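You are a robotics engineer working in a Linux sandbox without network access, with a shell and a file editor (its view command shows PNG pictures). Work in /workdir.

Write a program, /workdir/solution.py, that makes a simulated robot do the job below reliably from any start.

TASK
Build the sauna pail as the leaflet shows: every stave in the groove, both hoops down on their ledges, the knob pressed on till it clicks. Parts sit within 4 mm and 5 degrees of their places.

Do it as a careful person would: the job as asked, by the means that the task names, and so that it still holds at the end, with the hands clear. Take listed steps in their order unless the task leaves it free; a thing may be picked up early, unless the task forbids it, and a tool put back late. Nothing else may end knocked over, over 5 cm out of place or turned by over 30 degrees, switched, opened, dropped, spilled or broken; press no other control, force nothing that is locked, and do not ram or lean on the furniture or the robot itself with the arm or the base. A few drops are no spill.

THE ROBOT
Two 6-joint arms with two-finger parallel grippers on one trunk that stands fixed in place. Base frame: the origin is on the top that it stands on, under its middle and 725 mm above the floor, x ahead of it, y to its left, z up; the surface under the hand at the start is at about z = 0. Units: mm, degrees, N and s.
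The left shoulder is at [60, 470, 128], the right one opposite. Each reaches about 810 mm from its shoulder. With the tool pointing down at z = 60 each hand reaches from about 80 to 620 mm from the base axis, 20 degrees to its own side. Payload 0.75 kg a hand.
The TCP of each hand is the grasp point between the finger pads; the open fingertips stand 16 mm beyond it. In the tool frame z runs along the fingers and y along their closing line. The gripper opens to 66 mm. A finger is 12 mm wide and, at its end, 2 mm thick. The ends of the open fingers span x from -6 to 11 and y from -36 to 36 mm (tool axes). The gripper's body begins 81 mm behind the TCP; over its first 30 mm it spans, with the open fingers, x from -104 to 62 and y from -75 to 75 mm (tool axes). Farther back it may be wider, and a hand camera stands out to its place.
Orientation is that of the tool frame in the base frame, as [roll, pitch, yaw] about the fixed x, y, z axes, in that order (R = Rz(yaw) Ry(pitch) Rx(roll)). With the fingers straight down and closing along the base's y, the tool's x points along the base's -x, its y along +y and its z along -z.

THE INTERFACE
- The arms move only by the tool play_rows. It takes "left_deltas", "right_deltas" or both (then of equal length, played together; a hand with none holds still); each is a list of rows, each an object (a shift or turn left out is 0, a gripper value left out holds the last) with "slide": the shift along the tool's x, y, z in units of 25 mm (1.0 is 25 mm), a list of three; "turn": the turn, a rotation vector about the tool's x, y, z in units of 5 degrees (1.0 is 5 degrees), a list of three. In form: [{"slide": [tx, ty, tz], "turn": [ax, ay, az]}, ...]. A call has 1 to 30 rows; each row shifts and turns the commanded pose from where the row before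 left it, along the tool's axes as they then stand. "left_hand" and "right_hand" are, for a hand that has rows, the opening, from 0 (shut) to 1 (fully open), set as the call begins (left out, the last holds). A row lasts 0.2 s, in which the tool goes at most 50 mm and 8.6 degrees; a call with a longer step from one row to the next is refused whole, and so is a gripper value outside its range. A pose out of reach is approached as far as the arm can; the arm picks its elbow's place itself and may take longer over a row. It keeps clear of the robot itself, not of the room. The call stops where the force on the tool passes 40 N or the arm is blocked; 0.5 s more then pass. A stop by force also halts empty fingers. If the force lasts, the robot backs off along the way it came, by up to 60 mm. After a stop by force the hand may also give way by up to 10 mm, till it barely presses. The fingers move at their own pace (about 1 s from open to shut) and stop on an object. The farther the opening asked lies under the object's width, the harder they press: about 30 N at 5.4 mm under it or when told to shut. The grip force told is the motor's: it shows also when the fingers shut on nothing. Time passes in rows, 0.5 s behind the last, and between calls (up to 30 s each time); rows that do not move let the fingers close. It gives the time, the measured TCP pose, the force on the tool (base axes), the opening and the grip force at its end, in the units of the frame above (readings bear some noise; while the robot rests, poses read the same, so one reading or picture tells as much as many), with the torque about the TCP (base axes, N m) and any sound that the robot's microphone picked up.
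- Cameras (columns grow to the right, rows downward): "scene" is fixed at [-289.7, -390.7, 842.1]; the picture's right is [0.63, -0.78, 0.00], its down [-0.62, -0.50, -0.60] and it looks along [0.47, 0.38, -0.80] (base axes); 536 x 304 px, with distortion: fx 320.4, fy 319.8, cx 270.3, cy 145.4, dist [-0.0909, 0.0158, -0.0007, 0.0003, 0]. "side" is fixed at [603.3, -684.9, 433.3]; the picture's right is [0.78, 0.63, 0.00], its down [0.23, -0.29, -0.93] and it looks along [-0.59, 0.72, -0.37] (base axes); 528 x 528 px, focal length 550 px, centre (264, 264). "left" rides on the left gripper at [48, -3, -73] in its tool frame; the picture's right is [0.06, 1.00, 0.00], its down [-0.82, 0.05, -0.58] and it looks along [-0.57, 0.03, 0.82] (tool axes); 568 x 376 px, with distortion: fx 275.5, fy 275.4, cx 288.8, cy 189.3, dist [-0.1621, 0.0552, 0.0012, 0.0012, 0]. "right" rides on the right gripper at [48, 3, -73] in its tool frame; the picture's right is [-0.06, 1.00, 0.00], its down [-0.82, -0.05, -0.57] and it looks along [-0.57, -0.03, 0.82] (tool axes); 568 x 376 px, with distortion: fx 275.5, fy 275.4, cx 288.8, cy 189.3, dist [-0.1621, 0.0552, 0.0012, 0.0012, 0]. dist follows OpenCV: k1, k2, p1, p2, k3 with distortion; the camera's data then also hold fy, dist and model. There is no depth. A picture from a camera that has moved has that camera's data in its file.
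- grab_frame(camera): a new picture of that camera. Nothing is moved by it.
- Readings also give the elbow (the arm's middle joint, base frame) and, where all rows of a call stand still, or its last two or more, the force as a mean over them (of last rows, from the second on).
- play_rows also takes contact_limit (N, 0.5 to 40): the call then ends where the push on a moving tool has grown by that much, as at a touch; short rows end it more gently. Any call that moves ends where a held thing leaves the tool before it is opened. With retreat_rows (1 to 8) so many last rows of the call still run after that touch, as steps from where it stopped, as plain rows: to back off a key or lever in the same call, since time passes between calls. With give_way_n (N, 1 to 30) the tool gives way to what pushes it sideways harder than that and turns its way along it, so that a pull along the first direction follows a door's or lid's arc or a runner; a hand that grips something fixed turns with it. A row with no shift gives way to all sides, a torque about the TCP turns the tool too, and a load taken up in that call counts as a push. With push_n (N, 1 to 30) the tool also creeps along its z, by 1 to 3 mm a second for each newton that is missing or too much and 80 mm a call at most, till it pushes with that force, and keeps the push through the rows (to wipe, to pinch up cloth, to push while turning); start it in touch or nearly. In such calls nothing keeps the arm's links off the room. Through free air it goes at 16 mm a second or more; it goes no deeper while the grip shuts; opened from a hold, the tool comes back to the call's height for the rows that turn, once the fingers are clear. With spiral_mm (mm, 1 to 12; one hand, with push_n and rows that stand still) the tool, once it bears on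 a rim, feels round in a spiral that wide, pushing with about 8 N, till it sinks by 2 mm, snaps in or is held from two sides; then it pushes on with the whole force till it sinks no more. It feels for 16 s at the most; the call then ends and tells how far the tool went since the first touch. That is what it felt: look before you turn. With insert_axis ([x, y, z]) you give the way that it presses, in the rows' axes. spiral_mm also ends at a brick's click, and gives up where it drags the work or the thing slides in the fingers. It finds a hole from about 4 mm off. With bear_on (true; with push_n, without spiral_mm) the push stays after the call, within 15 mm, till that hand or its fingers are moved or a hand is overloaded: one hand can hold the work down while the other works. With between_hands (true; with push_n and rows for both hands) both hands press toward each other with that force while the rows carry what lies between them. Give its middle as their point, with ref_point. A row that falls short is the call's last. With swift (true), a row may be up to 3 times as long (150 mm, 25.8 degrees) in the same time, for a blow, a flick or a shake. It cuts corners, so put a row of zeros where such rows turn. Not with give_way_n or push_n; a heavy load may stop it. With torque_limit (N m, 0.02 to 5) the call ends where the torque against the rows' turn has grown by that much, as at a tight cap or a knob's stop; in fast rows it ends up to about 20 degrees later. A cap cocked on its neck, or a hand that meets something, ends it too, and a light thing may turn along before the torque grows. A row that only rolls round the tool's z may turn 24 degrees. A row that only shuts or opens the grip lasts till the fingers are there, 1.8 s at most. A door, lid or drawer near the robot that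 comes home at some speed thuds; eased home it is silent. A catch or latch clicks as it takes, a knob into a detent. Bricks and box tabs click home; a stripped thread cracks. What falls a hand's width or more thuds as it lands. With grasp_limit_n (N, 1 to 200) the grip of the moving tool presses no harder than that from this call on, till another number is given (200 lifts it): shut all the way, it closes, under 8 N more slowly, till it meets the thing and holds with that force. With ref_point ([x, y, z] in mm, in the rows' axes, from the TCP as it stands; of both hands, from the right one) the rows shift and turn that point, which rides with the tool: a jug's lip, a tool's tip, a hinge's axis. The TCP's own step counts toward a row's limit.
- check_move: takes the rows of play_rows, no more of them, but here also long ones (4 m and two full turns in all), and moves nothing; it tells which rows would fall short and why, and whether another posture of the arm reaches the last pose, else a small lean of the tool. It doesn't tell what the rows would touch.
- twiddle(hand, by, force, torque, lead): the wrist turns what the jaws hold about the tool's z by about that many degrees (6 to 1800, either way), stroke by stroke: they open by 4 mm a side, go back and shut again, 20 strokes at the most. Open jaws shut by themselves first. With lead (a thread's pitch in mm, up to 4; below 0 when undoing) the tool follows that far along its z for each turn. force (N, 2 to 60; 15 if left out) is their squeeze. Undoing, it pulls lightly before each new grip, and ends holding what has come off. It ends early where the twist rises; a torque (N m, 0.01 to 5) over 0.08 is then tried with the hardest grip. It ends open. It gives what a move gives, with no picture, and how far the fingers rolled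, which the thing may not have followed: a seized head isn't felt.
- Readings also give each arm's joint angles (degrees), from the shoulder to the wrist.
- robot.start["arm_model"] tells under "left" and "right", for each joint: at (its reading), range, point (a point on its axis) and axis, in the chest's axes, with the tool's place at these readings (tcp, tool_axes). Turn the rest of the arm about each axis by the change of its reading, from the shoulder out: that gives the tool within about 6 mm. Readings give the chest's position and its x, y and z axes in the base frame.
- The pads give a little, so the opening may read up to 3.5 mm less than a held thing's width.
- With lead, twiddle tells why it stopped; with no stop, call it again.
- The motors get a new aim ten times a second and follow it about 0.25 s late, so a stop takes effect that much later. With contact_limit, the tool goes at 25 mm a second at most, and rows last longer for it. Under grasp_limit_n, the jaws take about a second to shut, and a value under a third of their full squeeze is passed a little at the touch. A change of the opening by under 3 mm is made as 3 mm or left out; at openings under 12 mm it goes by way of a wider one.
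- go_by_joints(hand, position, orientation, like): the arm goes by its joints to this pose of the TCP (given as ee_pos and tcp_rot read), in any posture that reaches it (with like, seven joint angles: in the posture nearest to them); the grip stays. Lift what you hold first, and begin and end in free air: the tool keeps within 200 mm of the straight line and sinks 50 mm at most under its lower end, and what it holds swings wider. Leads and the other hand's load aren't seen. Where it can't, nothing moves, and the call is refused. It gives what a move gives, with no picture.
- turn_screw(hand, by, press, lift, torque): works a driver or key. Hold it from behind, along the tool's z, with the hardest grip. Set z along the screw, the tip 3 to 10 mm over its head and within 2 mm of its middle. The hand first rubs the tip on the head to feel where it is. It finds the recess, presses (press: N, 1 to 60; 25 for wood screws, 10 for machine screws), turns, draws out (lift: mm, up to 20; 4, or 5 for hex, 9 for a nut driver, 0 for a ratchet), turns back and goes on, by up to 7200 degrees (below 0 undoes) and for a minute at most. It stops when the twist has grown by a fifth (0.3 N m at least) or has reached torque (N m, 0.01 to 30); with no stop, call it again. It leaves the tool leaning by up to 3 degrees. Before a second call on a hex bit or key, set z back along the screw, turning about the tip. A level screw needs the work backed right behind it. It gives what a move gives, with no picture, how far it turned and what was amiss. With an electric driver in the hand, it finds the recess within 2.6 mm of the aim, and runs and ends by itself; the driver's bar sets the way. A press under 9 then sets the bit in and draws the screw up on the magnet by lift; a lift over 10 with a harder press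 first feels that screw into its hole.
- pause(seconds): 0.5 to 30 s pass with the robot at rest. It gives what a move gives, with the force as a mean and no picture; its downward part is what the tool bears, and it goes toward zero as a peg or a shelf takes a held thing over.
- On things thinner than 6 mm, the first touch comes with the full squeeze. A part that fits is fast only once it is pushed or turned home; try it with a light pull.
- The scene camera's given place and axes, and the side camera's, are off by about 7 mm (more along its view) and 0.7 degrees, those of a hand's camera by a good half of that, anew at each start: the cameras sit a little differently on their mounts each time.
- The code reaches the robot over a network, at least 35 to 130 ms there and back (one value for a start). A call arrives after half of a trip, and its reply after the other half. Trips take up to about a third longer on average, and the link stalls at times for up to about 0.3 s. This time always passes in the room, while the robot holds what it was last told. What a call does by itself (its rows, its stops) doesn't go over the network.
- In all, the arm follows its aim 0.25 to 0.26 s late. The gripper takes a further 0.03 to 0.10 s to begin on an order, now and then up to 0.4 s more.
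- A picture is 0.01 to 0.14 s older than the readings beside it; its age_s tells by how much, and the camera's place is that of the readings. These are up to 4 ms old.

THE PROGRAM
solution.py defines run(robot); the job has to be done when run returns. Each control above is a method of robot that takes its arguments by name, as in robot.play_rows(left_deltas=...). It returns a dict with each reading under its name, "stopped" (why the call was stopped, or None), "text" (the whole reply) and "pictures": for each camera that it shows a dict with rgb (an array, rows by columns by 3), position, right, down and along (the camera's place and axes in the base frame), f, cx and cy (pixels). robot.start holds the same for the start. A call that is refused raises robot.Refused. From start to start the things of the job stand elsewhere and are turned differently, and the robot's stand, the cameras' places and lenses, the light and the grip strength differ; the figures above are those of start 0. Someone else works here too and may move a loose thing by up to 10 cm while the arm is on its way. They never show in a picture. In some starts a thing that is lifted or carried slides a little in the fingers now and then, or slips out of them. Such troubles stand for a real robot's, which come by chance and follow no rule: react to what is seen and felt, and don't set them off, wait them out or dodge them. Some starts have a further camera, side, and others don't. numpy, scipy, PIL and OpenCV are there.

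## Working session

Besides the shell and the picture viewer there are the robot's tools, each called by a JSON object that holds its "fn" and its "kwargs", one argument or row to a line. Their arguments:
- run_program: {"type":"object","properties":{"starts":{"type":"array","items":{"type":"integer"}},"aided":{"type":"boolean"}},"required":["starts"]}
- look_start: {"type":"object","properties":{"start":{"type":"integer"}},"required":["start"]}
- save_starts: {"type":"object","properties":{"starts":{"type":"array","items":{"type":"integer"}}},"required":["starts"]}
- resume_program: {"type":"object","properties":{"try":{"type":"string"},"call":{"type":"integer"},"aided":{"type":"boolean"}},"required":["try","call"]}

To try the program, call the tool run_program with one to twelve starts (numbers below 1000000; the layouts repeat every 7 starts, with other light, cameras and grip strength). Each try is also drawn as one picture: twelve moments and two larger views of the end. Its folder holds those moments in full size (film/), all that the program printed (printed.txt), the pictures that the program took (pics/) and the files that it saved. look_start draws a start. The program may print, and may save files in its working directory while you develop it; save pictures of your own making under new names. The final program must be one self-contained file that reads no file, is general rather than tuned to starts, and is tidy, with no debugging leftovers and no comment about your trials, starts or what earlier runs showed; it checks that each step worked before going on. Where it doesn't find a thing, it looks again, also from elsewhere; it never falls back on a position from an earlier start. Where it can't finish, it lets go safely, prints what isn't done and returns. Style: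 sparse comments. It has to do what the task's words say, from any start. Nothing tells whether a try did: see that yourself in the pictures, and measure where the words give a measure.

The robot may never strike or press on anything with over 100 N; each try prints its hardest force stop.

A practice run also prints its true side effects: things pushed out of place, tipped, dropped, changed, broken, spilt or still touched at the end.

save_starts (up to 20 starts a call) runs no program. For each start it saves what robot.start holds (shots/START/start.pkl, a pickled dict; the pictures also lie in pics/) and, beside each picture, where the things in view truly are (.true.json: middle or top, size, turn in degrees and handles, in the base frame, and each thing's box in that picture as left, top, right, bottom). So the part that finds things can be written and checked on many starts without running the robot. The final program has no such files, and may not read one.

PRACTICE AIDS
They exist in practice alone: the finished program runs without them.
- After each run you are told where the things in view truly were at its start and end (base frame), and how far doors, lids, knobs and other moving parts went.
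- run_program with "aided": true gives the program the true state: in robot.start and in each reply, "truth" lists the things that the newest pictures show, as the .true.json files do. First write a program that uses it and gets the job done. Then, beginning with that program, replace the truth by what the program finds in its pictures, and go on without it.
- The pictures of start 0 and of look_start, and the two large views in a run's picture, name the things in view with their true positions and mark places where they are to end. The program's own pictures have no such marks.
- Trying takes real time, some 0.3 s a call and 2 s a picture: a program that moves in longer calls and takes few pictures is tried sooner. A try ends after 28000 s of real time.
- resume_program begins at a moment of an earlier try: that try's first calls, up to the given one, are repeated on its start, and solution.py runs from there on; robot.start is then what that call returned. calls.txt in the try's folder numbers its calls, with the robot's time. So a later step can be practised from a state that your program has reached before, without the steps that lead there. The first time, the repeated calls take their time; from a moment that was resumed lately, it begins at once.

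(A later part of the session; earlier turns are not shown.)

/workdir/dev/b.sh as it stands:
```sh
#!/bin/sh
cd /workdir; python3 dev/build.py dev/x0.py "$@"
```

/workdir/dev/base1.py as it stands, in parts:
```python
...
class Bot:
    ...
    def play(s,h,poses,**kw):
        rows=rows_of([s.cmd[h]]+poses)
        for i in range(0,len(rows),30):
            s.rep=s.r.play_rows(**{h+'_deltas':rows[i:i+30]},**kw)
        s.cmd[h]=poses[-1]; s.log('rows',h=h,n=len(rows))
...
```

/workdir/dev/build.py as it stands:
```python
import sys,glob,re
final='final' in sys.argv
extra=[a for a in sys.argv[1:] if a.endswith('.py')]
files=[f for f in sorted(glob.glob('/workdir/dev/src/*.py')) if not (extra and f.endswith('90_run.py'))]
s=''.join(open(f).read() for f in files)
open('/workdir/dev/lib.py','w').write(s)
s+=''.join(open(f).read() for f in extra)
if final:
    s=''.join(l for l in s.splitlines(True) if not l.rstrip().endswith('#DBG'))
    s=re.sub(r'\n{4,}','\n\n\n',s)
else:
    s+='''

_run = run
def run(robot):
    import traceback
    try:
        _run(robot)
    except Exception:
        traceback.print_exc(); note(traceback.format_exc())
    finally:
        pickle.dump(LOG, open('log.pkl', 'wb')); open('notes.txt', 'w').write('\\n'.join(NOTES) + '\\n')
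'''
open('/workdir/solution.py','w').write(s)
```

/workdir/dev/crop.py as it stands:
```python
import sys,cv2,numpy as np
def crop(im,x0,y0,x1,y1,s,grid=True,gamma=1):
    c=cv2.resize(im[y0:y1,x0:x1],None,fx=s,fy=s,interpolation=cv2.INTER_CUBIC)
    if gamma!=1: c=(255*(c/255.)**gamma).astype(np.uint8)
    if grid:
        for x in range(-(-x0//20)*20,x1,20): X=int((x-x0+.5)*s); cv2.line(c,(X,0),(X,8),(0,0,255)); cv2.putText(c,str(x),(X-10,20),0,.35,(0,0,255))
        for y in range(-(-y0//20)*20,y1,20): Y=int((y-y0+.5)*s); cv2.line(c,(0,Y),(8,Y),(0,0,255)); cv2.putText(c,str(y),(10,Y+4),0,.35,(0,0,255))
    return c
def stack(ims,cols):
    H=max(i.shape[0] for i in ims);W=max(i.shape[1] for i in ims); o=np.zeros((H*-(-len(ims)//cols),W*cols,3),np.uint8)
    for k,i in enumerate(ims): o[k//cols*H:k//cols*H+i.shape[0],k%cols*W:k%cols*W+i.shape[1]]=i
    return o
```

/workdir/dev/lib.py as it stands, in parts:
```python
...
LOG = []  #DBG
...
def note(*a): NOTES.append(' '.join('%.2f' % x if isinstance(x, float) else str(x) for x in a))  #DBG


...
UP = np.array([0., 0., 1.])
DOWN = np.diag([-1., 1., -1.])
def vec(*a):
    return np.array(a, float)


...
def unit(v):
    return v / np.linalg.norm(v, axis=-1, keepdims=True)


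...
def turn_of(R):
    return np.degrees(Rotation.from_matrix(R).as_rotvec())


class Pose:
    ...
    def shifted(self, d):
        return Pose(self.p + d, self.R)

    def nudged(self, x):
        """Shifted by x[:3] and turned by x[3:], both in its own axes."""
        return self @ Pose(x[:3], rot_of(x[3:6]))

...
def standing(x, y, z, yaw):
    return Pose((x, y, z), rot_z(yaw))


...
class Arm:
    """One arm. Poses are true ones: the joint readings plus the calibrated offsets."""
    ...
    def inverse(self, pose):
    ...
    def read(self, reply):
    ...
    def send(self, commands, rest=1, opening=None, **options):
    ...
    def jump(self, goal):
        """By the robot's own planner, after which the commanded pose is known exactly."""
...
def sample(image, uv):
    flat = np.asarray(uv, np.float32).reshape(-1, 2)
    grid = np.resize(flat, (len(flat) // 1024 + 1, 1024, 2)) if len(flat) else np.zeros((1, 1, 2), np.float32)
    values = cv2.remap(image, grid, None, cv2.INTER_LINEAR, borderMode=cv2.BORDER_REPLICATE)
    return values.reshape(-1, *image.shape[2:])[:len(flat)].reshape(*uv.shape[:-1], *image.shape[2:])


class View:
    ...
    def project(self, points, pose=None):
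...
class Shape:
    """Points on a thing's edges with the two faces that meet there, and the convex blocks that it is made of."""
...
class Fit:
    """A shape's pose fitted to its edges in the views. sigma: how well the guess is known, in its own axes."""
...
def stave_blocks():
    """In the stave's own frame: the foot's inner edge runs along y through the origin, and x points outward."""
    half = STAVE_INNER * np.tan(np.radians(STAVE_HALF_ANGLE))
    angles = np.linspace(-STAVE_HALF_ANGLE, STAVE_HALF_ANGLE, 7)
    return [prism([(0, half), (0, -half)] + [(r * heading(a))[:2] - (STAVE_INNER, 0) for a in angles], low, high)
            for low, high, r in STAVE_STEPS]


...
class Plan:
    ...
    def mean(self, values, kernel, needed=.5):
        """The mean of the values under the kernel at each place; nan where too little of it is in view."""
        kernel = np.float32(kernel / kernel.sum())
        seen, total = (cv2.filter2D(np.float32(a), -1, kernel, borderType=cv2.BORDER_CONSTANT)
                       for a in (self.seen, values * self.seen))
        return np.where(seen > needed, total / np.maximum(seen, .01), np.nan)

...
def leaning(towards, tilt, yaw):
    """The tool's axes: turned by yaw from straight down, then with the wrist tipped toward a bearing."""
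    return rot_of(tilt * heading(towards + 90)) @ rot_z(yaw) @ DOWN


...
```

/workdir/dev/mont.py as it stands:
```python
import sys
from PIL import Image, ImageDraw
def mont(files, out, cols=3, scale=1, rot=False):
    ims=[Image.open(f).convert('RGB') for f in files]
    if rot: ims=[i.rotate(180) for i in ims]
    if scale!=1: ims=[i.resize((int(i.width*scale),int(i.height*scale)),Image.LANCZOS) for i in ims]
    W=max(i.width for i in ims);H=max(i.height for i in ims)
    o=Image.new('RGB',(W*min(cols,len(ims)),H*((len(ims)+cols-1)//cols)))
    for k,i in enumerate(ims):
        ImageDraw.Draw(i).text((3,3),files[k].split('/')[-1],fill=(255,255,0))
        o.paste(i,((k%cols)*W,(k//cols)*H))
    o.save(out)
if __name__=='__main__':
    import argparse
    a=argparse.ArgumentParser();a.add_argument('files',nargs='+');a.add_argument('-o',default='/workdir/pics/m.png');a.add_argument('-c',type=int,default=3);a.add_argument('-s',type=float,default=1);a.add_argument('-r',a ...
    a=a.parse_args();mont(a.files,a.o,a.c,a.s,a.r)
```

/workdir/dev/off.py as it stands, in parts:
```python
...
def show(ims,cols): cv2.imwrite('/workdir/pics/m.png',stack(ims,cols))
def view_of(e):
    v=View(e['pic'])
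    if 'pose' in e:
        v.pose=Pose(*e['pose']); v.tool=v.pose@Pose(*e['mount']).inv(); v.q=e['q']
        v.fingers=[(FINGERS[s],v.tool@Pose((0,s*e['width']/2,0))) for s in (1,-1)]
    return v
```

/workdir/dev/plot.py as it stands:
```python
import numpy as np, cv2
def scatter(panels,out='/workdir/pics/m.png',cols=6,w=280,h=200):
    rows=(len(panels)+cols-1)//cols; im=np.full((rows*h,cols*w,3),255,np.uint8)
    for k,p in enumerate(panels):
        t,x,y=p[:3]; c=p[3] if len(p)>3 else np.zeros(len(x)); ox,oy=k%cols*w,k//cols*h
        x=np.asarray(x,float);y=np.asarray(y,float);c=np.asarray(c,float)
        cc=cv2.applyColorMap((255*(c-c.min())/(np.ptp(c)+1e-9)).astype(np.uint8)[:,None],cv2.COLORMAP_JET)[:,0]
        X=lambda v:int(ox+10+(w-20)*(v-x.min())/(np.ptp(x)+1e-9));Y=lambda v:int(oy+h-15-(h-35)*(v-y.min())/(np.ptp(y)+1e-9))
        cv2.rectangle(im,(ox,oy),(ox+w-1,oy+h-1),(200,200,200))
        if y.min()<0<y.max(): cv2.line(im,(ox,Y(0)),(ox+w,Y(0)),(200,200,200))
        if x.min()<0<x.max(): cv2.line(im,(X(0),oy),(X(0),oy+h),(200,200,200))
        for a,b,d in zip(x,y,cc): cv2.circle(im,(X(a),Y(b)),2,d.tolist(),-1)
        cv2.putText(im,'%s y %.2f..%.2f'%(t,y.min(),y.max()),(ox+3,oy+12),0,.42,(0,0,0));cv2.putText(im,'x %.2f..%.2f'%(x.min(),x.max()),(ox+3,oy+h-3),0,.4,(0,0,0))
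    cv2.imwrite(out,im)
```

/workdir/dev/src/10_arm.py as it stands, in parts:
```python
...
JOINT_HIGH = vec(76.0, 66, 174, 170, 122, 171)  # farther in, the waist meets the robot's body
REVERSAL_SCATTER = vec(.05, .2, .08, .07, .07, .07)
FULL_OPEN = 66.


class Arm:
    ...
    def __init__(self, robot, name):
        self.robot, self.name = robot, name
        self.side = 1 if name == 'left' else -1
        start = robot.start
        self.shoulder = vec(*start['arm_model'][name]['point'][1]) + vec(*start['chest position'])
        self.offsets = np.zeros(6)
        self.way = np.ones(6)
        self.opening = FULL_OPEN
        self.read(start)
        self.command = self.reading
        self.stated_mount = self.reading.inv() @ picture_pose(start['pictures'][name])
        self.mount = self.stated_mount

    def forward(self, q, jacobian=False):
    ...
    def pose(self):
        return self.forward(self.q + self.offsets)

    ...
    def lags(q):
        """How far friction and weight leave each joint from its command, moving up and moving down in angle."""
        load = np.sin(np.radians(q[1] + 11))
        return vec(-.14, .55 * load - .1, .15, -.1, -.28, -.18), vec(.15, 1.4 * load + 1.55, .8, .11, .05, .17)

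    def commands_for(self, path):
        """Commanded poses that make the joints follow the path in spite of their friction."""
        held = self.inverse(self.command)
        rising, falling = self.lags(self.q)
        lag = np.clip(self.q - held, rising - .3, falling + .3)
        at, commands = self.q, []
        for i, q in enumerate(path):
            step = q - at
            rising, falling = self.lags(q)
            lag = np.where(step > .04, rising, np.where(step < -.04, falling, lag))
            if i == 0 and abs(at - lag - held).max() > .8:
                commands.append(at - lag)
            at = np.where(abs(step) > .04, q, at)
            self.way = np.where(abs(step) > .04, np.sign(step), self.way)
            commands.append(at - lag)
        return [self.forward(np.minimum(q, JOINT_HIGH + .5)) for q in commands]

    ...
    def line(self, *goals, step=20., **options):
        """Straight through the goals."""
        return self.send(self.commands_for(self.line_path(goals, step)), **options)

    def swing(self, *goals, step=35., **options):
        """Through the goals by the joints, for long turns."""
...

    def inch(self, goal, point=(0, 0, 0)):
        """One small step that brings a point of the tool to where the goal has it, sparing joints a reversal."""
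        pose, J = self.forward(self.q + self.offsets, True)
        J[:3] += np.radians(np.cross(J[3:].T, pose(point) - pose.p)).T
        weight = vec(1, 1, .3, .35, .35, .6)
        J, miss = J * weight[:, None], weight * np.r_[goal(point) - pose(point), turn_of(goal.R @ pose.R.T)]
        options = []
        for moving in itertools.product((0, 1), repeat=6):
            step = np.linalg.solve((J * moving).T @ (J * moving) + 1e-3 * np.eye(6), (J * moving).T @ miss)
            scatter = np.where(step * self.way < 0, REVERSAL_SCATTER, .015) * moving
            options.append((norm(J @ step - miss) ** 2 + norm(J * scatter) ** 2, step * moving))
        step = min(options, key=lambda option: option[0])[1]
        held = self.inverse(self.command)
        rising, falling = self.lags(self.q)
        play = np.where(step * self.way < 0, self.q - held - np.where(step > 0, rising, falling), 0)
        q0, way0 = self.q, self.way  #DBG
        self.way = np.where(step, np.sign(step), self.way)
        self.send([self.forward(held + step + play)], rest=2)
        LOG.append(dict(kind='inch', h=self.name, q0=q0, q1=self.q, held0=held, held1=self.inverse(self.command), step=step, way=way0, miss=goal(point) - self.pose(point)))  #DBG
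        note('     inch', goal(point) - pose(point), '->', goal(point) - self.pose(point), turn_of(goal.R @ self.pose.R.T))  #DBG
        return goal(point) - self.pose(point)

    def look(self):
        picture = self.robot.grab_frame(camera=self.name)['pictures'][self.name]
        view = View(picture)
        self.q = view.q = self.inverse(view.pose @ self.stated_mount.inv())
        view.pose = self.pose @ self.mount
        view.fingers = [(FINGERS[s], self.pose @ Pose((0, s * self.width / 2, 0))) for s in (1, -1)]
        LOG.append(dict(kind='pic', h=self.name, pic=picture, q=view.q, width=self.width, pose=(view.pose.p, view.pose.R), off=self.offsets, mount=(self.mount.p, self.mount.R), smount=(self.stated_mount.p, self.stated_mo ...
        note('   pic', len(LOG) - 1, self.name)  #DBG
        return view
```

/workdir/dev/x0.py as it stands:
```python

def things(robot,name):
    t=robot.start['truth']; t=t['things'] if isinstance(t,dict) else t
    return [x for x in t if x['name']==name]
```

```bash
cd /workdir; cat > dev/x4.py <<'E'

def run(robot):
    L,R=Arm(robot,'left'),Arm(robot,'right')
    L.jump(Pose((250,400,320),DOWN))
    def test(name,f,n=16,axes=DOWN,**kw):
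        R.jump(Pose((250,-60,140),axes)); R.send([R.command.shifted(vec(0,0,-25))]); robot.pause(seconds=3); R.send([R.command.shifted(vec(0,0,-3))]); D=[]; Q=[]; cmd=R.command
        for k in range(n):
            x=np.array(f(k),float); cmd=cmd.nudged(x)
            a=R.reading; R.read(robot.play_rows(right_deltas=[{'slide':(x[:3]/25).tolist(),'turn':(x[3:]/5).tolist()},{},{}],**kw))
            D.append(np.r_[R.reading.p-a.p,turn_of(R.reading.R@a.R.T)]); Q.append(R.q-R.inverse(cmd))
        D=np.array(D); Q=np.array(Q); print(name,'std',D.std(0),'dlag std',np.diff(Q,axis=0).std(0)); note(name); note(np.c_[D,Q])
    test('plain',lambda k:[0,0,3,0,0,0]); test('turn',lambda k:[0,0,3,.05*(-1)**k,0,0]); test('hand',lambda k:[0,0,3,0,0,0],right_hand=1.)
    test('slide',lambda k:[.5*(-1)**k,0,3,0,0,0]); test('roll',lambda k:[0,0,3,0,0,.1]); test('tilted',lambda k:[0,0,3,0,0,0],axes=leaning(-20,10,30)); test('drift',lambda k:[.3,0,3,0,0,0]); test('pitch',lambda k:[0,0,3,0,.1,0])
E
dev/b.sh dev/x4.py
```

```text
(no output)
```

{"fn": "run_program", "kwargs": {
  "starts": [1],
  "aided": true
}}

```text
start 1: the program ran to its end; ended at 202 s after 161 calls; force stops 0; side effects: none; picture: runs/015_start1/film.png
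truly, at the start (base frame, mm): pail bottom middle [207.0, -26.0, 16.0], turned -95.0 degrees; handle stave middle [319.0, 233.0, 111.0], turned -106.0 degrees; stave middle [306.0, 185.0, 76.0], turned -106.0 degrees; stave middle [292.0, 137.0, 76.0], turned -106.0 degrees; stave middle [261.0, 249.0, 76.0], turned -106.0 degrees; stave middle [248.0, 201.0, 76.0], turned -106.0 degrees; stave middle [234.0, 153.0, 76.0], turned -106.0 degrees; stave middle [323.0, -232.0, 76.0], turned -93.0 degrees; stave middle [321.0, -282.0, 76.0], turned -93.0 degrees; stave middle [319.0, -332.0, 76.0], turned -93.0 degrees; stave middle [263.0, -229.0, 76.0], turned -93.0 degrees; stave middle [261.0, -279.0, 76.0], turned -93.0 degrees; stave middle [259.0, -329.0, 76.0], turned -93.0 degrees; copper hoop middle [73.0, 193.0, 9.0], turned -90.0 degrees; black hoop middle [71.0, -279.0, 9.0], turned -100.0 degrees; grip knob middle [67.0, -137.0, 14.0], turned -73.0 degrees
truly, at the end (base frame, mm): pail bottom middle [207.0, -26.0, 16.0], turned -95.0 degrees; handle stave middle [319.0, 233.0, 111.0], turned -106.0 degrees; stave middle [306.0, 185.0, 76.0], turned -106.0 degrees; stave middle [292.0, 137.0, 76.0], turned -106.0 degrees; stave middle [261.0, 249.0, 76.0], turned -106.0 degrees; stave middle [248.0, 201.0, 76.0], turned -106.0 degrees; stave middle [234.0, 153.0, 76.0], turned -106.0 degrees; stave middle [323.0, -232.0, 76.0], turned -93.0 degrees; stave middle [321.0, -282.0, 76.0], turned -93.0 degrees; stave middle [319.0, -332.0, 76.0], turned -93.0 degrees; stave middle [263.0, -229.0, 76.0], turned -93.0 degrees; stave middle [261.0, -279.0, 76.0], turned -93.0 degrees; stave middle [259.0, -329.0, 76.0], turned -93.0 degrees; copper hoop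 middle [73.0, 193.0, 9.0], turned -90.0 degrees; black hoop middle [71.0, -279.0, 9.0], turned -100.0 degrees; grip knob middle [67.0, -137.0, 14.0], turned -73.0 degrees
plain std [0.3  0.48 0.4  0.08 0.05 0.04] dlag std [0.02 0.11 0.15 0.01 0.08 0.03]
turn std [0.23 0.4  0.81 0.1  0.07 0.  ] dlag std [0.02 0.11 0.1  0.03 0.06 0.02]
hand std [0.21 0.46 0.72 0.09 0.07 0.  ] dlag std [0.02 0.09 0.12 0.02 0.07 0.01]
slide std [0.21 0.42 0.7  0.1  0.06 0.  ] dlag std [0.06 0.09 0.09 0.02 0.05 0.06]
roll std [0.3  0.39 0.99 0.15 0.08 0.18] dlag std [0.02 0.14 0.16 0.02 0.17 0.18]
tilted std [0.44 0.29 0.71 0.08 0.06 0.06] dlag std [0.05 0.06 0.08 0.03 0.05 0.04]
drift std [0.2  0.5  0.73 0.1  0.07 0.02] dlag std [0.03 0.08 0.11 0.03 0.05 0.04]
pitch std [0.29 0.28 0.81 0.1  0.21 0.06] dlag std [0.06 0.12 0.11 0.17 0.16 0.14]
```

```bash
cd /workdir; awk '/^roll/,/^tilted/' runs/015_start1/notes.txt; awk '/^pitch/,0' runs/015_start1/notes.txt; awk '/^plain/,/^turn/' runs/015_start1/notes.txt
```

```text
roll
[[ 0.1  -0.1  -1.8   0.2  -0.   -0.   -0.04  1.11 -0.06  0.12  0.13 -0.  ]
 [ 0.2   0.2  -1.9   0.2  -0.1  -0.   -0.05  0.97 -0.07  0.11  0.06 -0.11]
 [-0.1   0.   -1.4  -0.   -0.1  -0.   -0.03  0.81 -0.13  0.08  0.18 -0.19]
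 [-0.3   0.   -1.8   0.2  -0.   -0.   -0.01  0.63 -0.09  0.12  0.17 -0.29]
 [ 0.2   0.1  -2.    0.1  -0.1  -0.4  -0.02  0.51 -0.1   0.1   0.16  0.01]
 [ 0.3   0.4  -0.4   0.2  -0.1  -0.   -0.03  0.32 -0.32  0.09  0.36 -0.09]
 [-0.6  -0.4  -2.7  -0.   -0.    0.1   0.02  0.16 -0.13  0.09  0.29 -0.22]
 [ 0.4   0.6  -3.2   0.    0.    0.    0.01  0.31 -0.34  0.09  0.36 -0.32]
 [-0.4  -0.7  -3.5   0.1  -0.1  -0.4   0.02  0.14  0.04  0.07  0.05 -0.01]
 [ 0.   -0.4  -3.2  -0.1   0.1   0.   -0.01  0.17  0.04  0.09  0.15 -0.13]
 [ 0.    0.7  -1.9   0.2  -0.1  -0.    0.03  0.08 -0.05  0.09  0.12 -0.22]
 [ 0.2  -0.1  -3.7   0.    0.    0.    0.    0.15 -0.01  0.08  0.03 -0.33]
 [ 0.   -0.3  -3.    0.    0.    0.   -0.01  0.03  0.17  0.08 -0.1  -0.43]
 [-0.4  -0.4  -4.2  -0.4   0.21 -0.3   0.01  0.34 -0.09  0.1   0.35 -0.23]
 [ 0.5   0.4  -1.6   0.1  -0.1  -0.   -0.01  0.24 -0.2   0.06  0.38 -0.33]
 [-0.2   0.4  -3.4   0.1  -0.   -0.5   0.01  0.28 -0.19  0.11  0.27  0.02]]
tilted
pitch
[[ 0.1  -0.2  -2.    0.1  -0.1  -0.    0.04  1.16 -0.16 -0.    0.3   0.09]
 [ 0.   -0.1  -2.1   0.1  -0.1  -0.    0.08  0.99 -0.08 -0.12  0.22  0.16]
 [ 0.    0.1  -1.5   0.2  -0.   -0.    0.11  0.79 -0.07 -0.17  0.18  0.21]
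 [ 0.1   0.   -1.3   0.1  -0.1  -0.    0.15  0.59 -0.09 -0.29  0.22  0.28]
 [ 0.1   0.1  -0.9   0.2   0.3  -0.    0.05  0.45 -0.28 -0.07  0.48  0.14]
 [ 0.2   0.   -2.    0.1  -0.1  -0.    0.07  0.27 -0.21 -0.19  0.39  0.2 ]
 [-0.2   0.1  -2.8   0.1  -0.   -0.    0.13  0.19 -0.13 -0.26  0.26  0.28]
 [ 0.2   0.1  -3.4  -0.1   0.    0.    0.15  0.27 -0.17 -0.38  0.26  0.35]
 [-0.2   0.1  -3.4   0.2   0.2   0.1   0.12  0.24 -0.05 -0.24  0.05  0.19]
 [-0.1  -0.4  -2.6   0.1  -0.   -0.1   0.09  0.05  0.18 -0.21 -0.13  0.21]
 [-0.2   0.   -2.9   0.    0.    0.    0.14  0.01  0.23 -0.3  -0.18  0.29]
 [ 0.   -0.2  -3.   -0.1   0.6   0.1  -0.01  0.15  0.02  0.04  0.16 -0.01]
 [ 0.    0.3  -2.8   0.    0.   -0.1   0.03  0.19 -0.1  -0.04  0.24  0.11]
 [ 0.5   0.7  -3.1   0.1  -0.1  -0.    0.05  0.2  -0.1  -0.17 -0.01  0.19]
 [-0.3  -0.5  -2.6   0.    0.    0.    0.09  0.09  0.   -0.26  0.01  0.27]
 [-0.9  -0.4  -4.   -0.1   0.5   0.1   0.01  0.22  0.    0.11  0.16 -0.05]]
plain
[[ 0.1   0.   -3.    0.    0.    0.   -0.11 -0.03  0.17  0.1   0.02  0.02]
 [ 0.3   1.   -2.8  -0.    0.    0.1  -0.09  0.11 -0.09  0.09  0.07 -0.02]
 [-0.1  -0.4  -2.9   0.   -0.   -0.1  -0.09  0.06 -0.04  0.08  0.12  0.03]
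 [-0.4  -0.4  -2.9   0.    0.    0.   -0.07 -0.05  0.12  0.09  0.06  0.04]
 [ 0.5   0.4  -3.3   0.    0.    0.   -0.1   0.06  0.01  0.08  0.05  0.03]
 [-0.3  -0.1  -3.4   0.    0.    0.   -0.07  0.05  0.1   0.07 -0.03  0.09]
 [-0.3  -0.4  -3.8  -0.2   0.1   0.   -0.06  0.14  0.13  0.08  0.06  0.1 ]
 [ 0.1   0.4  -2.    0.2  -0.1  -0.   -0.05  0.05  0.05  0.08  0.05  0.1 ]
 [-0.1  -0.4  -3.    0.    0.    0.   -0.07 -0.01  0.16  0.09  0.03  0.04]
 [ 0.3   0.3  -3.1   0.    0.    0.   -0.08  0.07  0.06  0.09  0.04  0.03]
 [-0.1  -0.2  -2.9   0.    0.    0.   -0.08  0.    0.14  0.09  0.01  0.03]
 [ 0.2   0.8  -2.9   0.    0.    0.   -0.06  0.11 -0.05  0.1   0.03  0.04]
 [-0.3  -0.2  -2.9   0.    0.    0.   -0.04  0.05  0.03  0.1   0.01  0.05]
 [ 0.2  -0.2  -3.6  -0.1   0.1   0.   -0.08  0.19 -0.09  0.11  0.18  0.03]
 [-0.4  -0.5  -2.6   0.1  -0.1  -0.   -0.06 -0.02  0.18  0.1  -0.01  0.04]
 [ 0.5   0.8  -3.1   0.    0.    0.   -0.07  0.12 -0.03  0.09  0.03  0.04]]
turn
```

```bash
cd /workdir; python3 - <<'E'
s=open('dev/src/10_arm.py').read()
s=s.replace("""        self.send([self.forward(held + step + play)], rest=2)
""","""        command = self.forward(held + step + play)
        self.send([command.nudged((0, 0, 0, 0, 0, WIG)), command], rest=2)
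""").replace("FULL_OPEN = 66.\n","FULL_OPEN = 66.\nWIG = 1.5\n")
s=s.replace("""        self.way = np.where(step, np.sign(step), self.way)
""","""        self.way = np.where(step, np.sign(step), self.way); play[5] = 0
""")
open('dev/src/10_arm.py','w').write(s)
E
cat > dev/x4.py <<'E'

def run(robot):
    global WIG
    L,R=Arm(robot,'left'),Arm(robot,'right')
    L.jump(Pose((250,400,320),DOWN)); R.jump(Pose((250,-100,260),DOWN))
    pt=(0,0,120)
    for WIG in (1.5,.8):
      rng=np.random.default_rng(1)
      for i in range(12):
        g=Pose((rng.uniform(190,290),rng.uniform(-120,0),156),leaning(-60,rng.uniform(0,15),rng.uniform(-60,60)))
        R.swing(g.shifted(vec(0,0,45))); R.line(g.shifted(14*UP),step=10,rest=2); note('target',g.p)
        g=g.shifted(rng.uniform(-1,1,3)*[1,1,0])
        for z in (10,7,4,2,0,-3): R.inch(g.shifted(z*UP),pt)
E
dev/b.sh dev/x4.py
cat > dev/t3.py <<'E'
from off import *
L=pickle.load(open(sys.argv[1]+'/log.pkl','rb'))
II=[e for e in L if e['kind']=='inch']
np.set_printoptions(precision=3)
for I in (II[:72],II[72:]):
  S=np.array([e['step'] for e in I]); H=np.array([e['held1']-e['held0'] for e in I]); D=np.array([e['q1']-e['q0'] for e in I]); W=np.array([e['way'] for e in I])
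  for j in range(6):
    c=S[:,j]*W[:,j]>0; r=S[:,j]*W[:,j]<0; z=S[:,j]==0; E=(D-S)[:,j]*np.sign(S[:,j])
    print(j,'cont %d %.3f %.3f rev %d %.3f %.3f zero %d %.3f'%(c.sum(),E[c].mean(),E[c].std(),r.sum(),E[r].mean(),E[r].std(),z.sum(),D[z,j].std()))
  M=np.array([e['miss'] for e in I]); print(M.std(0),np.percentile(abs(M),[50,90,99],axis=0)); print(M.reshape(-1,6,3).std(0))
E
```

```text
(no output)
```

{"fn": "run_program", "kwargs": {
  "starts": [1],
  "aided": true
}}

```text
start 1: the program ran to its end; ended at 294 s after 194 calls; force stops 0; side effects: none; picture: runs/016_start1/film.png
truly, at the start (base frame, mm): pail bottom middle [207.0, -26.0, 16.0], turned -95.0 degrees; handle stave middle [319.0, 233.0, 111.0], turned -106.0 degrees; stave middle [306.0, 185.0, 76.0], turned -106.0 degrees; stave middle [292.0, 137.0, 76.0], turned -106.0 degrees; stave middle [261.0, 249.0, 76.0], turned -106.0 degrees; stave middle [248.0, 201.0, 76.0], turned -106.0 degrees; stave middle [234.0, 153.0, 76.0], turned -106.0 degrees; stave middle [323.0, -232.0, 76.0], turned -93.0 degrees; stave middle [321.0, -282.0, 76.0], turned -93.0 degrees; stave middle [319.0, -332.0, 76.0], turned -93.0 degrees; stave middle [263.0, -229.0, 76.0], turned -93.0 degrees; stave middle [261.0, -279.0, 76.0], turned -93.0 degrees; stave middle [259.0, -329.0, 76.0], turned -93.0 degrees; copper hoop middle [73.0, 193.0, 9.0], turned -90.0 degrees; black hoop middle [71.0, -279.0, 9.0], turned -100.0 degrees; grip knob middle [67.0, -137.0, 14.0], turned -73.0 degrees
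truly, at the end (base frame, mm): pail bottom middle [207.0, -26.0, 16.0], turned -95.0 degrees; handle stave middle [319.0, 233.0, 111.0], turned -106.0 degrees; stave middle [306.0, 185.0, 76.0], turned -106.0 degrees; stave middle [292.0, 137.0, 76.0], turned -106.0 degrees; stave middle [261.0, 249.0, 76.0], turned -106.0 degrees; stave middle [248.0, 201.0, 76.0], turned -106.0 degrees; stave middle [234.0, 153.0, 76.0], turned -106.0 degrees; stave middle [323.0, -232.0, 76.0], turned -93.0 degrees; stave middle [321.0, -282.0, 76.0], turned -93.0 degrees; stave middle [319.0, -332.0, 76.0], turned -93.0 degrees; stave middle [263.0, -229.0, 76.0], turned -93.0 degrees; stave middle [261.0, -279.0, 76.0], turned -93.0 degrees; stave middle [259.0, -329.0, 76.0], turned -93.0 degrees; copper hoop middle [73.0, 193.0, 9.0], turned -90.0 degrees; black hoop middle [71.0, -279.0, 9.0], turned -100.0 degrees; grip knob middle [67.0, -137.0, 14.0], turned -73.0 degrees
```

```bash
cd /workdir; python3 dev/t3.py runs/016_start1 2>/dev/null; python3 dev/mont.py $(ls runs/013_start1/pics/*left.png | sed -n '7,20p') -c 3
```

```text
0 cont 24 -0.027 0.056 rev 1 -0.062 0.000 zero 47 0.051
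1 cont 17 0.010 0.094 rev 0 nan nan zero 55 0.047
2 cont 61 0.019 0.178 rev 0 nan nan zero 11 0.051
3 cont 38 0.037 0.139 rev 4 0.047 0.193 zero 30 0.066
4 cont 67 0.019 0.176 rev 0 nan nan zero 5 0.109
5 cont 34 0.056 0.167 rev 29 0.042 0.192 zero 9 0.118
[0.688 0.638 0.866] [[0.444 0.393 0.594]
 [1.09  1.088 1.439]
 [2.01  1.732 2.058]]
[[0.72  0.571 0.846]
 [0.897 0.587 1.085]
 [0.547 0.661 0.658]
 [0.581 0.747 0.696]
 [0.413 0.459 0.68 ]
 [0.61  0.544 0.659]]
0 cont 26 -0.010 0.059 rev 1 0.031 0.000 zero 45 0.053
1 cont 21 -0.002 0.147 rev 0 nan nan zero 51 0.096
2 cont 59 -0.014 0.243 rev 0 nan nan zero 13 0.127
3 cont 38 0.058 0.150 rev 2 -0.146 0.049 zero 32 0.041
4 cont 69 0.017 0.231 rev 0 nan nan zero 3 0.099
5 cont 31 0.034 0.252 rev 29 0.065 0.166 zero 12 0.117
[0.639 0.582 1.135] [[0.49  0.395 0.894]
 [0.946 0.943 1.685]
 [1.677 1.51  2.661]]
[[0.51  0.441 0.751]
 [0.485 0.56  1.091]
 [0.738 0.454 1.332]
 [0.653 0.522 1.115]
 [0.795 0.51  1.223]
 [0.414 0.738 0.939]]
```

View /workdir/pics/m.png

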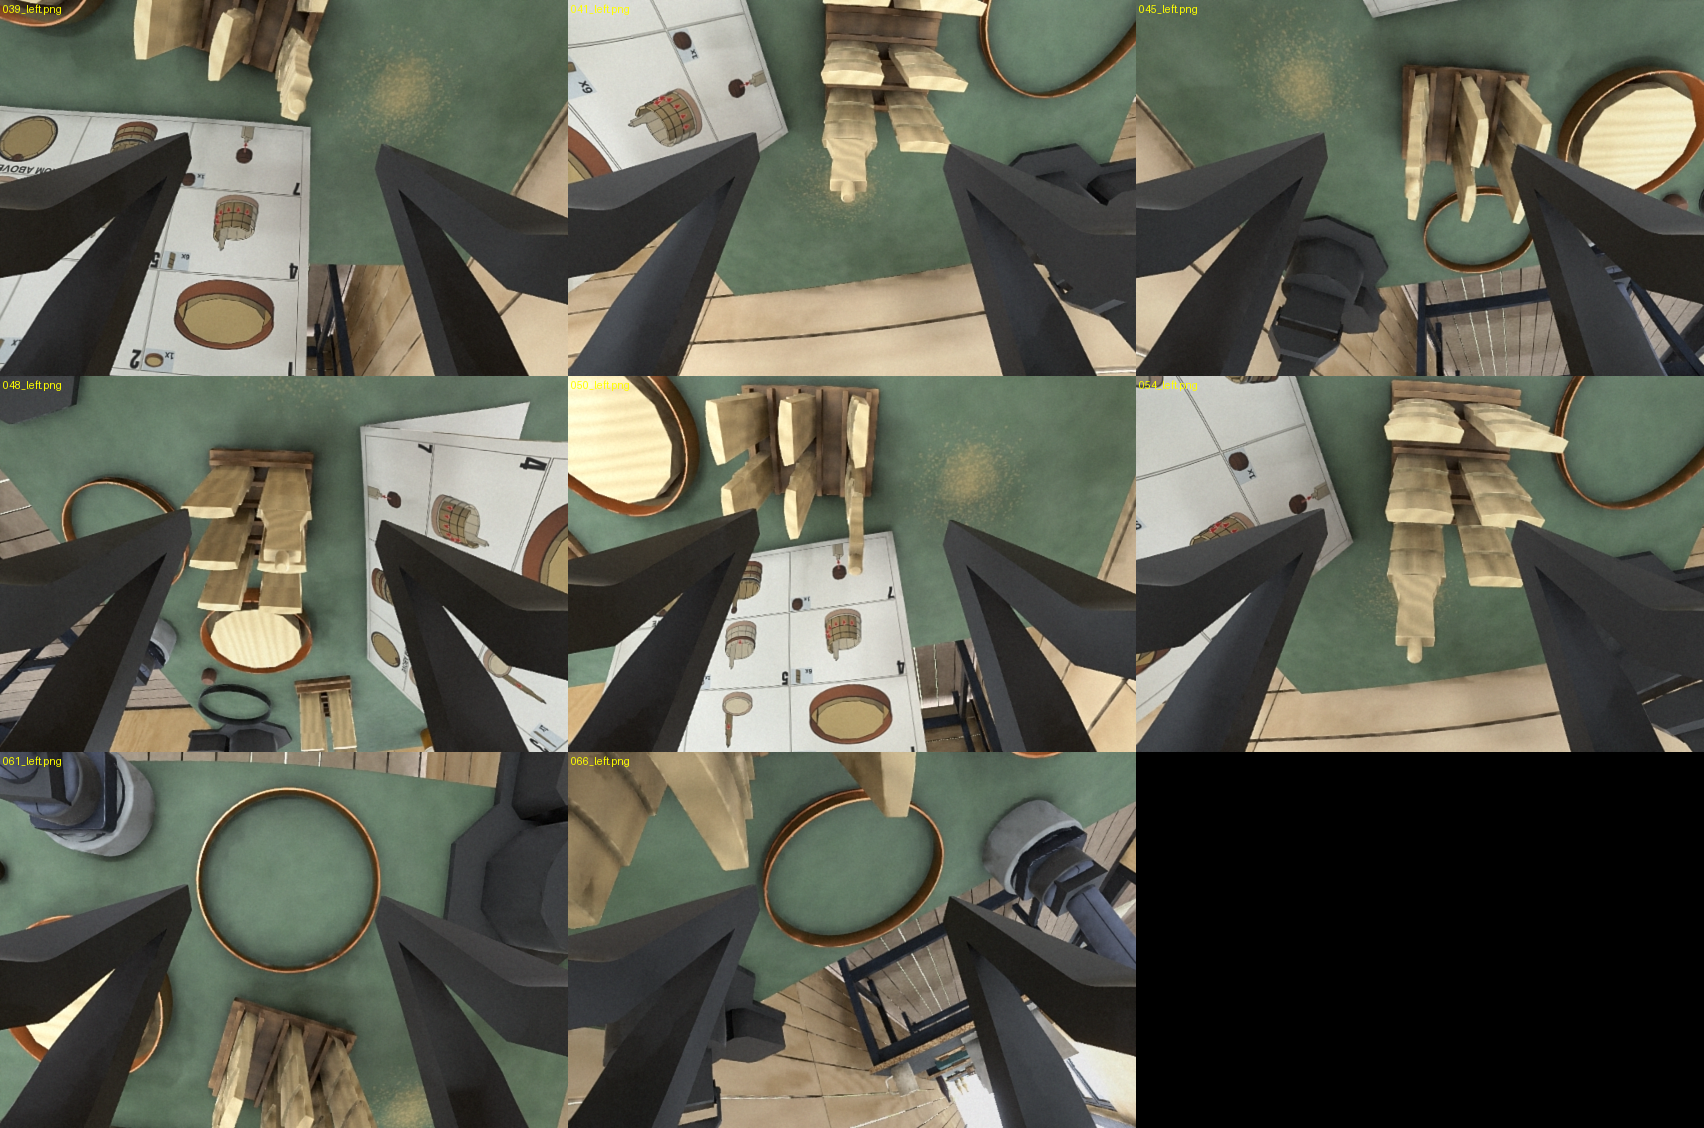

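```bash
cd /workdir; python3 - <<'E'
s=open('dev/src/10_arm.py').read()
a=s.index('    def inch('); b=s.index('    def look(')
s=s[:a]+'''    def inch(self, goal, point=(0, 0, 0), **options):
        """A small shift that brings a point of the tool to where the goal has it. Gives what is still missing."""
        step = goal(point) - self.pose(point)
        before = step  #DBG
        sweep = np.radians(-self.side * np.cross(UP, self.pose(point) - self.shoulder))  # per degree of the waist
        sideways = step @ unit(sweep)
        rising, falling = self.lags(self.q)
        play = self.q[0] - self.inverse(self.command)[0] - (rising if sideways > 0 else falling)[0]
        if abs(sideways) > .3 and abs(play) > .08:
            step = step + .8 * play * sweep
        self.send([self.command.shifted(step)], rest=2, **options)
        LOG.append(dict(kind='inch', h=self.name, sweep=unit(sweep), before=before, play=play, miss=goal(point) - self.pose(point), lag=self.q - self.inverse(self.command)))  #DBG
        note('     inch', before, '->', goal(point) - self.pose(point), turn_of(goal.R @ self.pose.R.T))  #DBG
        return goal(point) - self.pose(point)

'''+s[b:]
s=s.replace("REVERSAL_SCATTER = vec(.05, .2, .08, .07, .07, .07)\n","").replace("WIG = 1.5\n","").replace("        self.way = np.ones(6)\n","").replace("            self.way = np.where(abs(step) > .04, np.sign(step), self.way)\n","")
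open('dev/src/10_arm.py','w').write(s)
E
cat > dev/x4.py <<'E'

def run(robot):
    L,R=Arm(robot,'left'),Arm(robot,'right')
    L.jump(Pose((250,400,320),DOWN)); R.jump(Pose((250,-100,260),DOWN))
    pt=(0,0,120)
    rng=np.random.default_rng(1)
    for i in range(16):
        g=Pose((rng.uniform(190,290),rng.uniform(-120,0),156),leaning(-60,rng.uniform(0,15),rng.uniform(-60,60)))
        R.swing(g.shifted(vec(0,0,45))); R.line(g.shifted(14*UP),step=10,rest=2); note('target',g.p)
        g=g.shifted(rng.uniform(-1,1,3)*[1,1,0])
        for z in (10,7,4,2,0,-3): R.inch(g.shifted(z*UP),pt)
E
dev/b.sh dev/x4.py
cat > dev/t3.py <<'E'
from off import *
L=pickle.load(open(sys.argv[1]+'/log.pkl','rb'))
I=[e for e in L if e['kind']=='inch']
f=lambda e,k: (e[k]@e['sweep'],e[k]@np.cross(e['sweep'],UP),e[k][2])
M=np.array([f(e,'miss') for e in I]); B=np.array([f(e,'before') for e in I]); print(M.mean(0),M.std(0),np.percentile(abs(M),[50,90,99],axis=0)); print(M.reshape(-1,6,3).std(0))
for e,m,b in list(zip(I,M,B))[:36]: print(b,m,'%.2f'%e['play'],e['lag'])
E
```

```text
(no output)
```

{"fn": "run_program", "kwargs": {
  "starts": [1],
  "aided": true
}}

```text
start 1: the program ran to its end; ended at 177 s after 130 calls; force stops 0; side effects: none; picture: runs/017_start1/film.png
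truly, at the start (base frame, mm): pail bottom middle [207.0, -26.0, 16.0], turned -95.0 degrees; handle stave middle [319.0, 233.0, 111.0], turned -106.0 degrees; stave middle [306.0, 185.0, 76.0], turned -106.0 degrees; stave middle [292.0, 137.0, 76.0], turned -106.0 degrees; stave middle [261.0, 249.0, 76.0], turned -106.0 degrees; stave middle [248.0, 201.0, 76.0], turned -106.0 degrees; stave middle [234.0, 153.0, 76.0], turned -106.0 degrees; stave middle [323.0, -232.0, 76.0], turned -93.0 degrees; stave middle [321.0, -282.0, 76.0], turned -93.0 degrees; stave middle [319.0, -332.0, 76.0], turned -93.0 degrees; stave middle [263.0, -229.0, 76.0], turned -93.0 degrees; stave middle [261.0, -279.0, 76.0], turned -93.0 degrees; stave middle [259.0, -329.0, 76.0], turned -93.0 degrees; copper hoop middle [73.0, 193.0, 9.0], turned -90.0 degrees; black hoop middle [71.0, -279.0, 9.0], turned -100.0 degrees; grip knob middle [67.0, -137.0, 14.0], turned -73.0 degrees
truly, at the end (base frame, mm): pail bottom middle [207.0, -26.0, 16.0], turned -95.0 degrees; handle stave middle [319.0, 233.0, 111.0], turned -106.0 degrees; stave middle [306.0, 185.0, 76.0], turned -106.0 degrees; stave middle [292.0, 137.0, 76.0], turned -106.0 degrees; stave middle [261.0, 249.0, 76.0], turned -106.0 degrees; stave middle [248.0, 201.0, 76.0], turned -106.0 degrees; stave middle [234.0, 153.0, 76.0], turned -106.0 degrees; stave middle [323.0, -232.0, 76.0], turned -93.0 degrees; stave middle [321.0, -282.0, 76.0], turned -93.0 degrees; stave middle [319.0, -332.0, 76.0], turned -93.0 degrees; stave middle [263.0, -229.0, 76.0], turned -93.0 degrees; stave middle [261.0, -279.0, 76.0], turned -93.0 degrees; stave middle [259.0, -329.0, 76.0], turned -93.0 degrees; copper hoop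 middle [73.0, 193.0, 9.0], turned -90.0 degrees; black hoop middle [71.0, -279.0, 9.0], turned -100.0 degrees; grip knob middle [67.0, -137.0, 14.0], turned -73.0 degrees
```

```bash
cd /workdir; python3 dev/t3.py runs/017_start1 2>/dev/null
```

```text
[-0.03  0.13 -0.01] [0.42 0.56 1.15] [[0.27 0.39 0.61]
 [0.6  0.86 1.86]
 [1.2  1.57 3.95]]
[[0.68 0.52 1.15]
 [0.27 0.53 0.87]
 [0.43 0.62 1.47]
 [0.39 0.54 1.18]
 [0.23 0.54 0.8 ]
 [0.33 0.52 0.79]]
[ 0.26  0.64 -2.98] [ 0.45 -0.52 -1.68] 0.22 [ 0.05  2.57 -0.22 -0.02  0.43 -0.09]
[ 0.45 -0.52 -4.68] [0.39 0.51 1.81] 0.19 [-0.16  2.71 -0.09 -0.    0.33 -0.28]
[ 0.39  0.51 -1.19] [-0.44  0.31 -0.92] -0.02 [-0.1   2.54  0.01 -0.    0.31 -0.27]
[-0.44  0.31 -2.92] [ 0.55 -0.51 -1.  ] -0.25 [ 0.06  2.49 -0.1  -0.04  0.32 -0.1 ]
[ 0.55 -0.51 -3.  ] [ 0.34 -0.27  0.23] 0.20 [-0.15  2.58 -0.2  -0.02  0.32 -0.31]
[ 0.34 -0.27 -2.77] [-0.52  0.58  0.8 ] -0.01 [-0.09  2.61 -0.1  -0.01  0.3  -0.24]
[ 0.27 -0.82 -7.01] [0.27 0.42 0.5 ] 0.33 [ 0.17  2.21 -0.25 -0.26  0.43  0.3 ]
[ 0.27  0.42 -2.5 ] [ 0.36 -0.06 -0.8 ] 0.31 [ 0.12  2.08 -0.2  -0.26  0.4   0.26]
[ 0.36 -0.06 -3.8 ] [-0.65  0.1  -0.52] 0.26 [-0.03  1.99 -0.17 -0.21  0.37  0.1 ]
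[-0.65  0.1  -2.52] [-0.33 -0.39 -1.01] -0.18 [ 0.16  1.9  -0.23 -0.21  0.38  0.22]
[-0.33 -0.39 -3.01] [-0.2   0.34  0.79] 0.01 [ 0.21  1.93 -0.11 -0.24  0.29  0.27]
[-0.2   0.34 -2.21] [ 0.2  -0.27 -2.18] 0.06 [ 0.16  1.76 -0.29 -0.22  0.47  0.21]
[-0.48 -1.77 -5.11] [0.08 0.5  1.42] 0.06 [ 0.17  0.48 -0.28 -0.02  0.33  0.21]
[ 0.08  0.5  -1.58] [ 0.15 -0.08 -1.18] 0.31 [ 0.14  0.33 -0.3  -0.02  0.38  0.19]
[ 0.15 -0.08 -4.18] [0.39 0.33 0.42] 0.28 [ 0.12  0.31 -0.19 -0.06  0.32  0.13]
[ 0.39  0.33 -1.58] [ 0.2  -0.38  0.01] 0.26 [-0.12  0.3  -0.16 -0.03  0.22 -0.12]
[ 0.2  -0.38 -1.99] [ 0.26 -0.62 -0.96] 0.02 [-0.15  0.32 -0.38 -0.04  0.36 -0.13]
[ 0.26 -0.62 -3.96] [0.07 0.81 0.63] -0.01 [-0.18  0.33 -0.28 -0.02  0.39 -0.16]
[ 0.7  -0.42 -5.14] [-0.14  1.11  0.28] 0.07 [-0.09 -0.02  0.11 -0.33  0.15  0.02]
[-0.14  1.1  -2.72] [-0.14 -0.55  0.27] -0.24 [-0.06  0.09  0.01 -0.33  0.15  0.04]
[-0.14 -0.55 -2.73] [-0.38 -0.05 -0.31] -0.21 [-0.    0.08 -0.03 -0.34  0.18  0.01]
[-0.38 -0.05 -2.31] [-0.43 -0.23  0.17] -0.15 [ 0.17  0.09 -0.02 -0.33  0.12  0.08]
[-0.43 -0.24 -1.83] [-0.44  0.51  0.54] 0.02 [ 0.23  0.08  0.09 -0.35  0.09  0.14]
[-0.44  0.51 -2.46] [-0.03  0.19 -0.52] 0.08 [ 0.19 -0.01  0.14 -0.31  0.09  0.08]
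[-0.81 -0.28 -5.21] [0.54 0.34 0.88] 0.05 [ 0.11  0.26  0.04 -0.01  0.05 -0.12]
[ 0.54  0.33 -2.12] [ 0.37  0.06 -0.52] 0.25 [-0.16  0.23 -0.02  0.03  0.13 -0.33]
[ 0.37  0.06 -3.52] [ 0.58 -0.41 -0.32] -0.02 [-0.21  0.23 -0.07 -0.    0.11 -0.34]
[ 0.58 -0.41 -2.32] [0.1  0.48 1.17] -0.07 [-0.24  0.3   0.04  0.03  0.06 -0.32]
[ 0.1   0.48 -0.83] [ 0.05  0.2  -0.22] -0.10 [-0.25  0.2   0.15  0.03 -0.   -0.33]
[ 0.05  0.2  -3.22] [ 0.13  0.2  -1.14] -0.11 [-0.24  0.1   0.09 -0.02  0.12 -0.29]
[ 1.39 -1.07 -5.27] [-0.74  0.72  1.35] 0.26 [ 0.03  0.32 -0.16 -0.19  0.3  -0.07]
[-0.74  0.71 -1.65] [-0.44  0.12 -0.85] -0.12 [ 0.2   0.17 -0.11 -0.2   0.31  0.14]
[-0.44  0.12 -3.85] [-0.39 -0.24  0.16] 0.05 [ 0.25  0.21 -0.14 -0.21  0.29  0.19]
[-0.39 -0.24 -1.84] [0.05 0.16 0.12] 0.10 [ 0.15  0.23 -0.14 -0.21  0.31  0.1 ]
[ 0.05  0.16 -1.88] [ 0.08 -0.13 -0.67] 0.29 [ 0.14  0.2  -0.22 -0.2   0.4   0.07]
[ 0.08 -0.13 -3.67] [ 0.36 -0.25 -0.4 ] 0.28 [ 0.1   0.12 -0.18 -0.2   0.33  0.14]
```

```bash
cd /workdir; cat > dev/t4.py <<'E'
from off import *
L=pickle.load(open('runs/013_start1/log.pkl','rb'))
V=[view_of(e) for e in L if e['kind']=='pic' and e['h']=='left'][5:]
g=standing(319-2.7,233-3.4,12,-106)@Pose((-6.5,0,0))
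ims=[];pts=[]
def rect(v,P,x):
    y,z=np.meshgrid(np.arange(-30,30,.125),np.arange(205,105,-.125))
    im=sample(v.rgb,v.project(P(np.stack([0*y+x,y,z],-1)))).clip(0,255).astype(np.uint8)[...,::-1].copy()
    for zz in range(110,205,10): cv2.line(im,(0,(205-zz)*8),(480,(205-zz)*8),(255,0,0),1); cv2.putText(im,str(zz),(0,(205-zz)*8),0,.4,(0,0,255))
    for yy in range(-20,21,10): cv2.line(im,((yy+30)*8,0),((yy+30)*8,30),(255,0,0),1)
    return im
for i in (1,2,3,4,5):
    v=V[i]; R=[g@Pose((50*a,60*b,0)) for a in range(3) for b in (0,-1)]
    rack=Shape(*[Pose((50*a,60*b,0))(np.array(k)) for a in range(3) for b in (0,-1) if (a,b)!=(0,0) for k in stave_blocks()],pitch=3,tone='lit')
    f=Fit([v],rack,g,(5,5,3,1,1,2),above=30); print(i,f.share,f.count,f.pose.p,turn_of(f.pose.R))
    if i in (1,3,5): ims.append(rect(v,f.pose,10 if i!=3 else 0))
show(ims,3)
E
python3 dev/t4.py
```

```text
1 0.8615384615384616 392 [319.56 236.4   11.89] [   0.04   -0.47 -105.36]
2 0.8201438848920863 456 [320.04 237.76  12.82] [   0.39   -0.14 -105.37]
3 0.8658318425760286 484 [319.38 238.08  13.27] [   0.4    -0.2  -105.33]
4 0.8416206261510129 457 [319.27 236.6   12.34] [   0.04   -0.34 -105.34]
5 0.8596491228070176 490 [319.15 236.7   12.48] [   0.09   -0.45 -105.25]
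```

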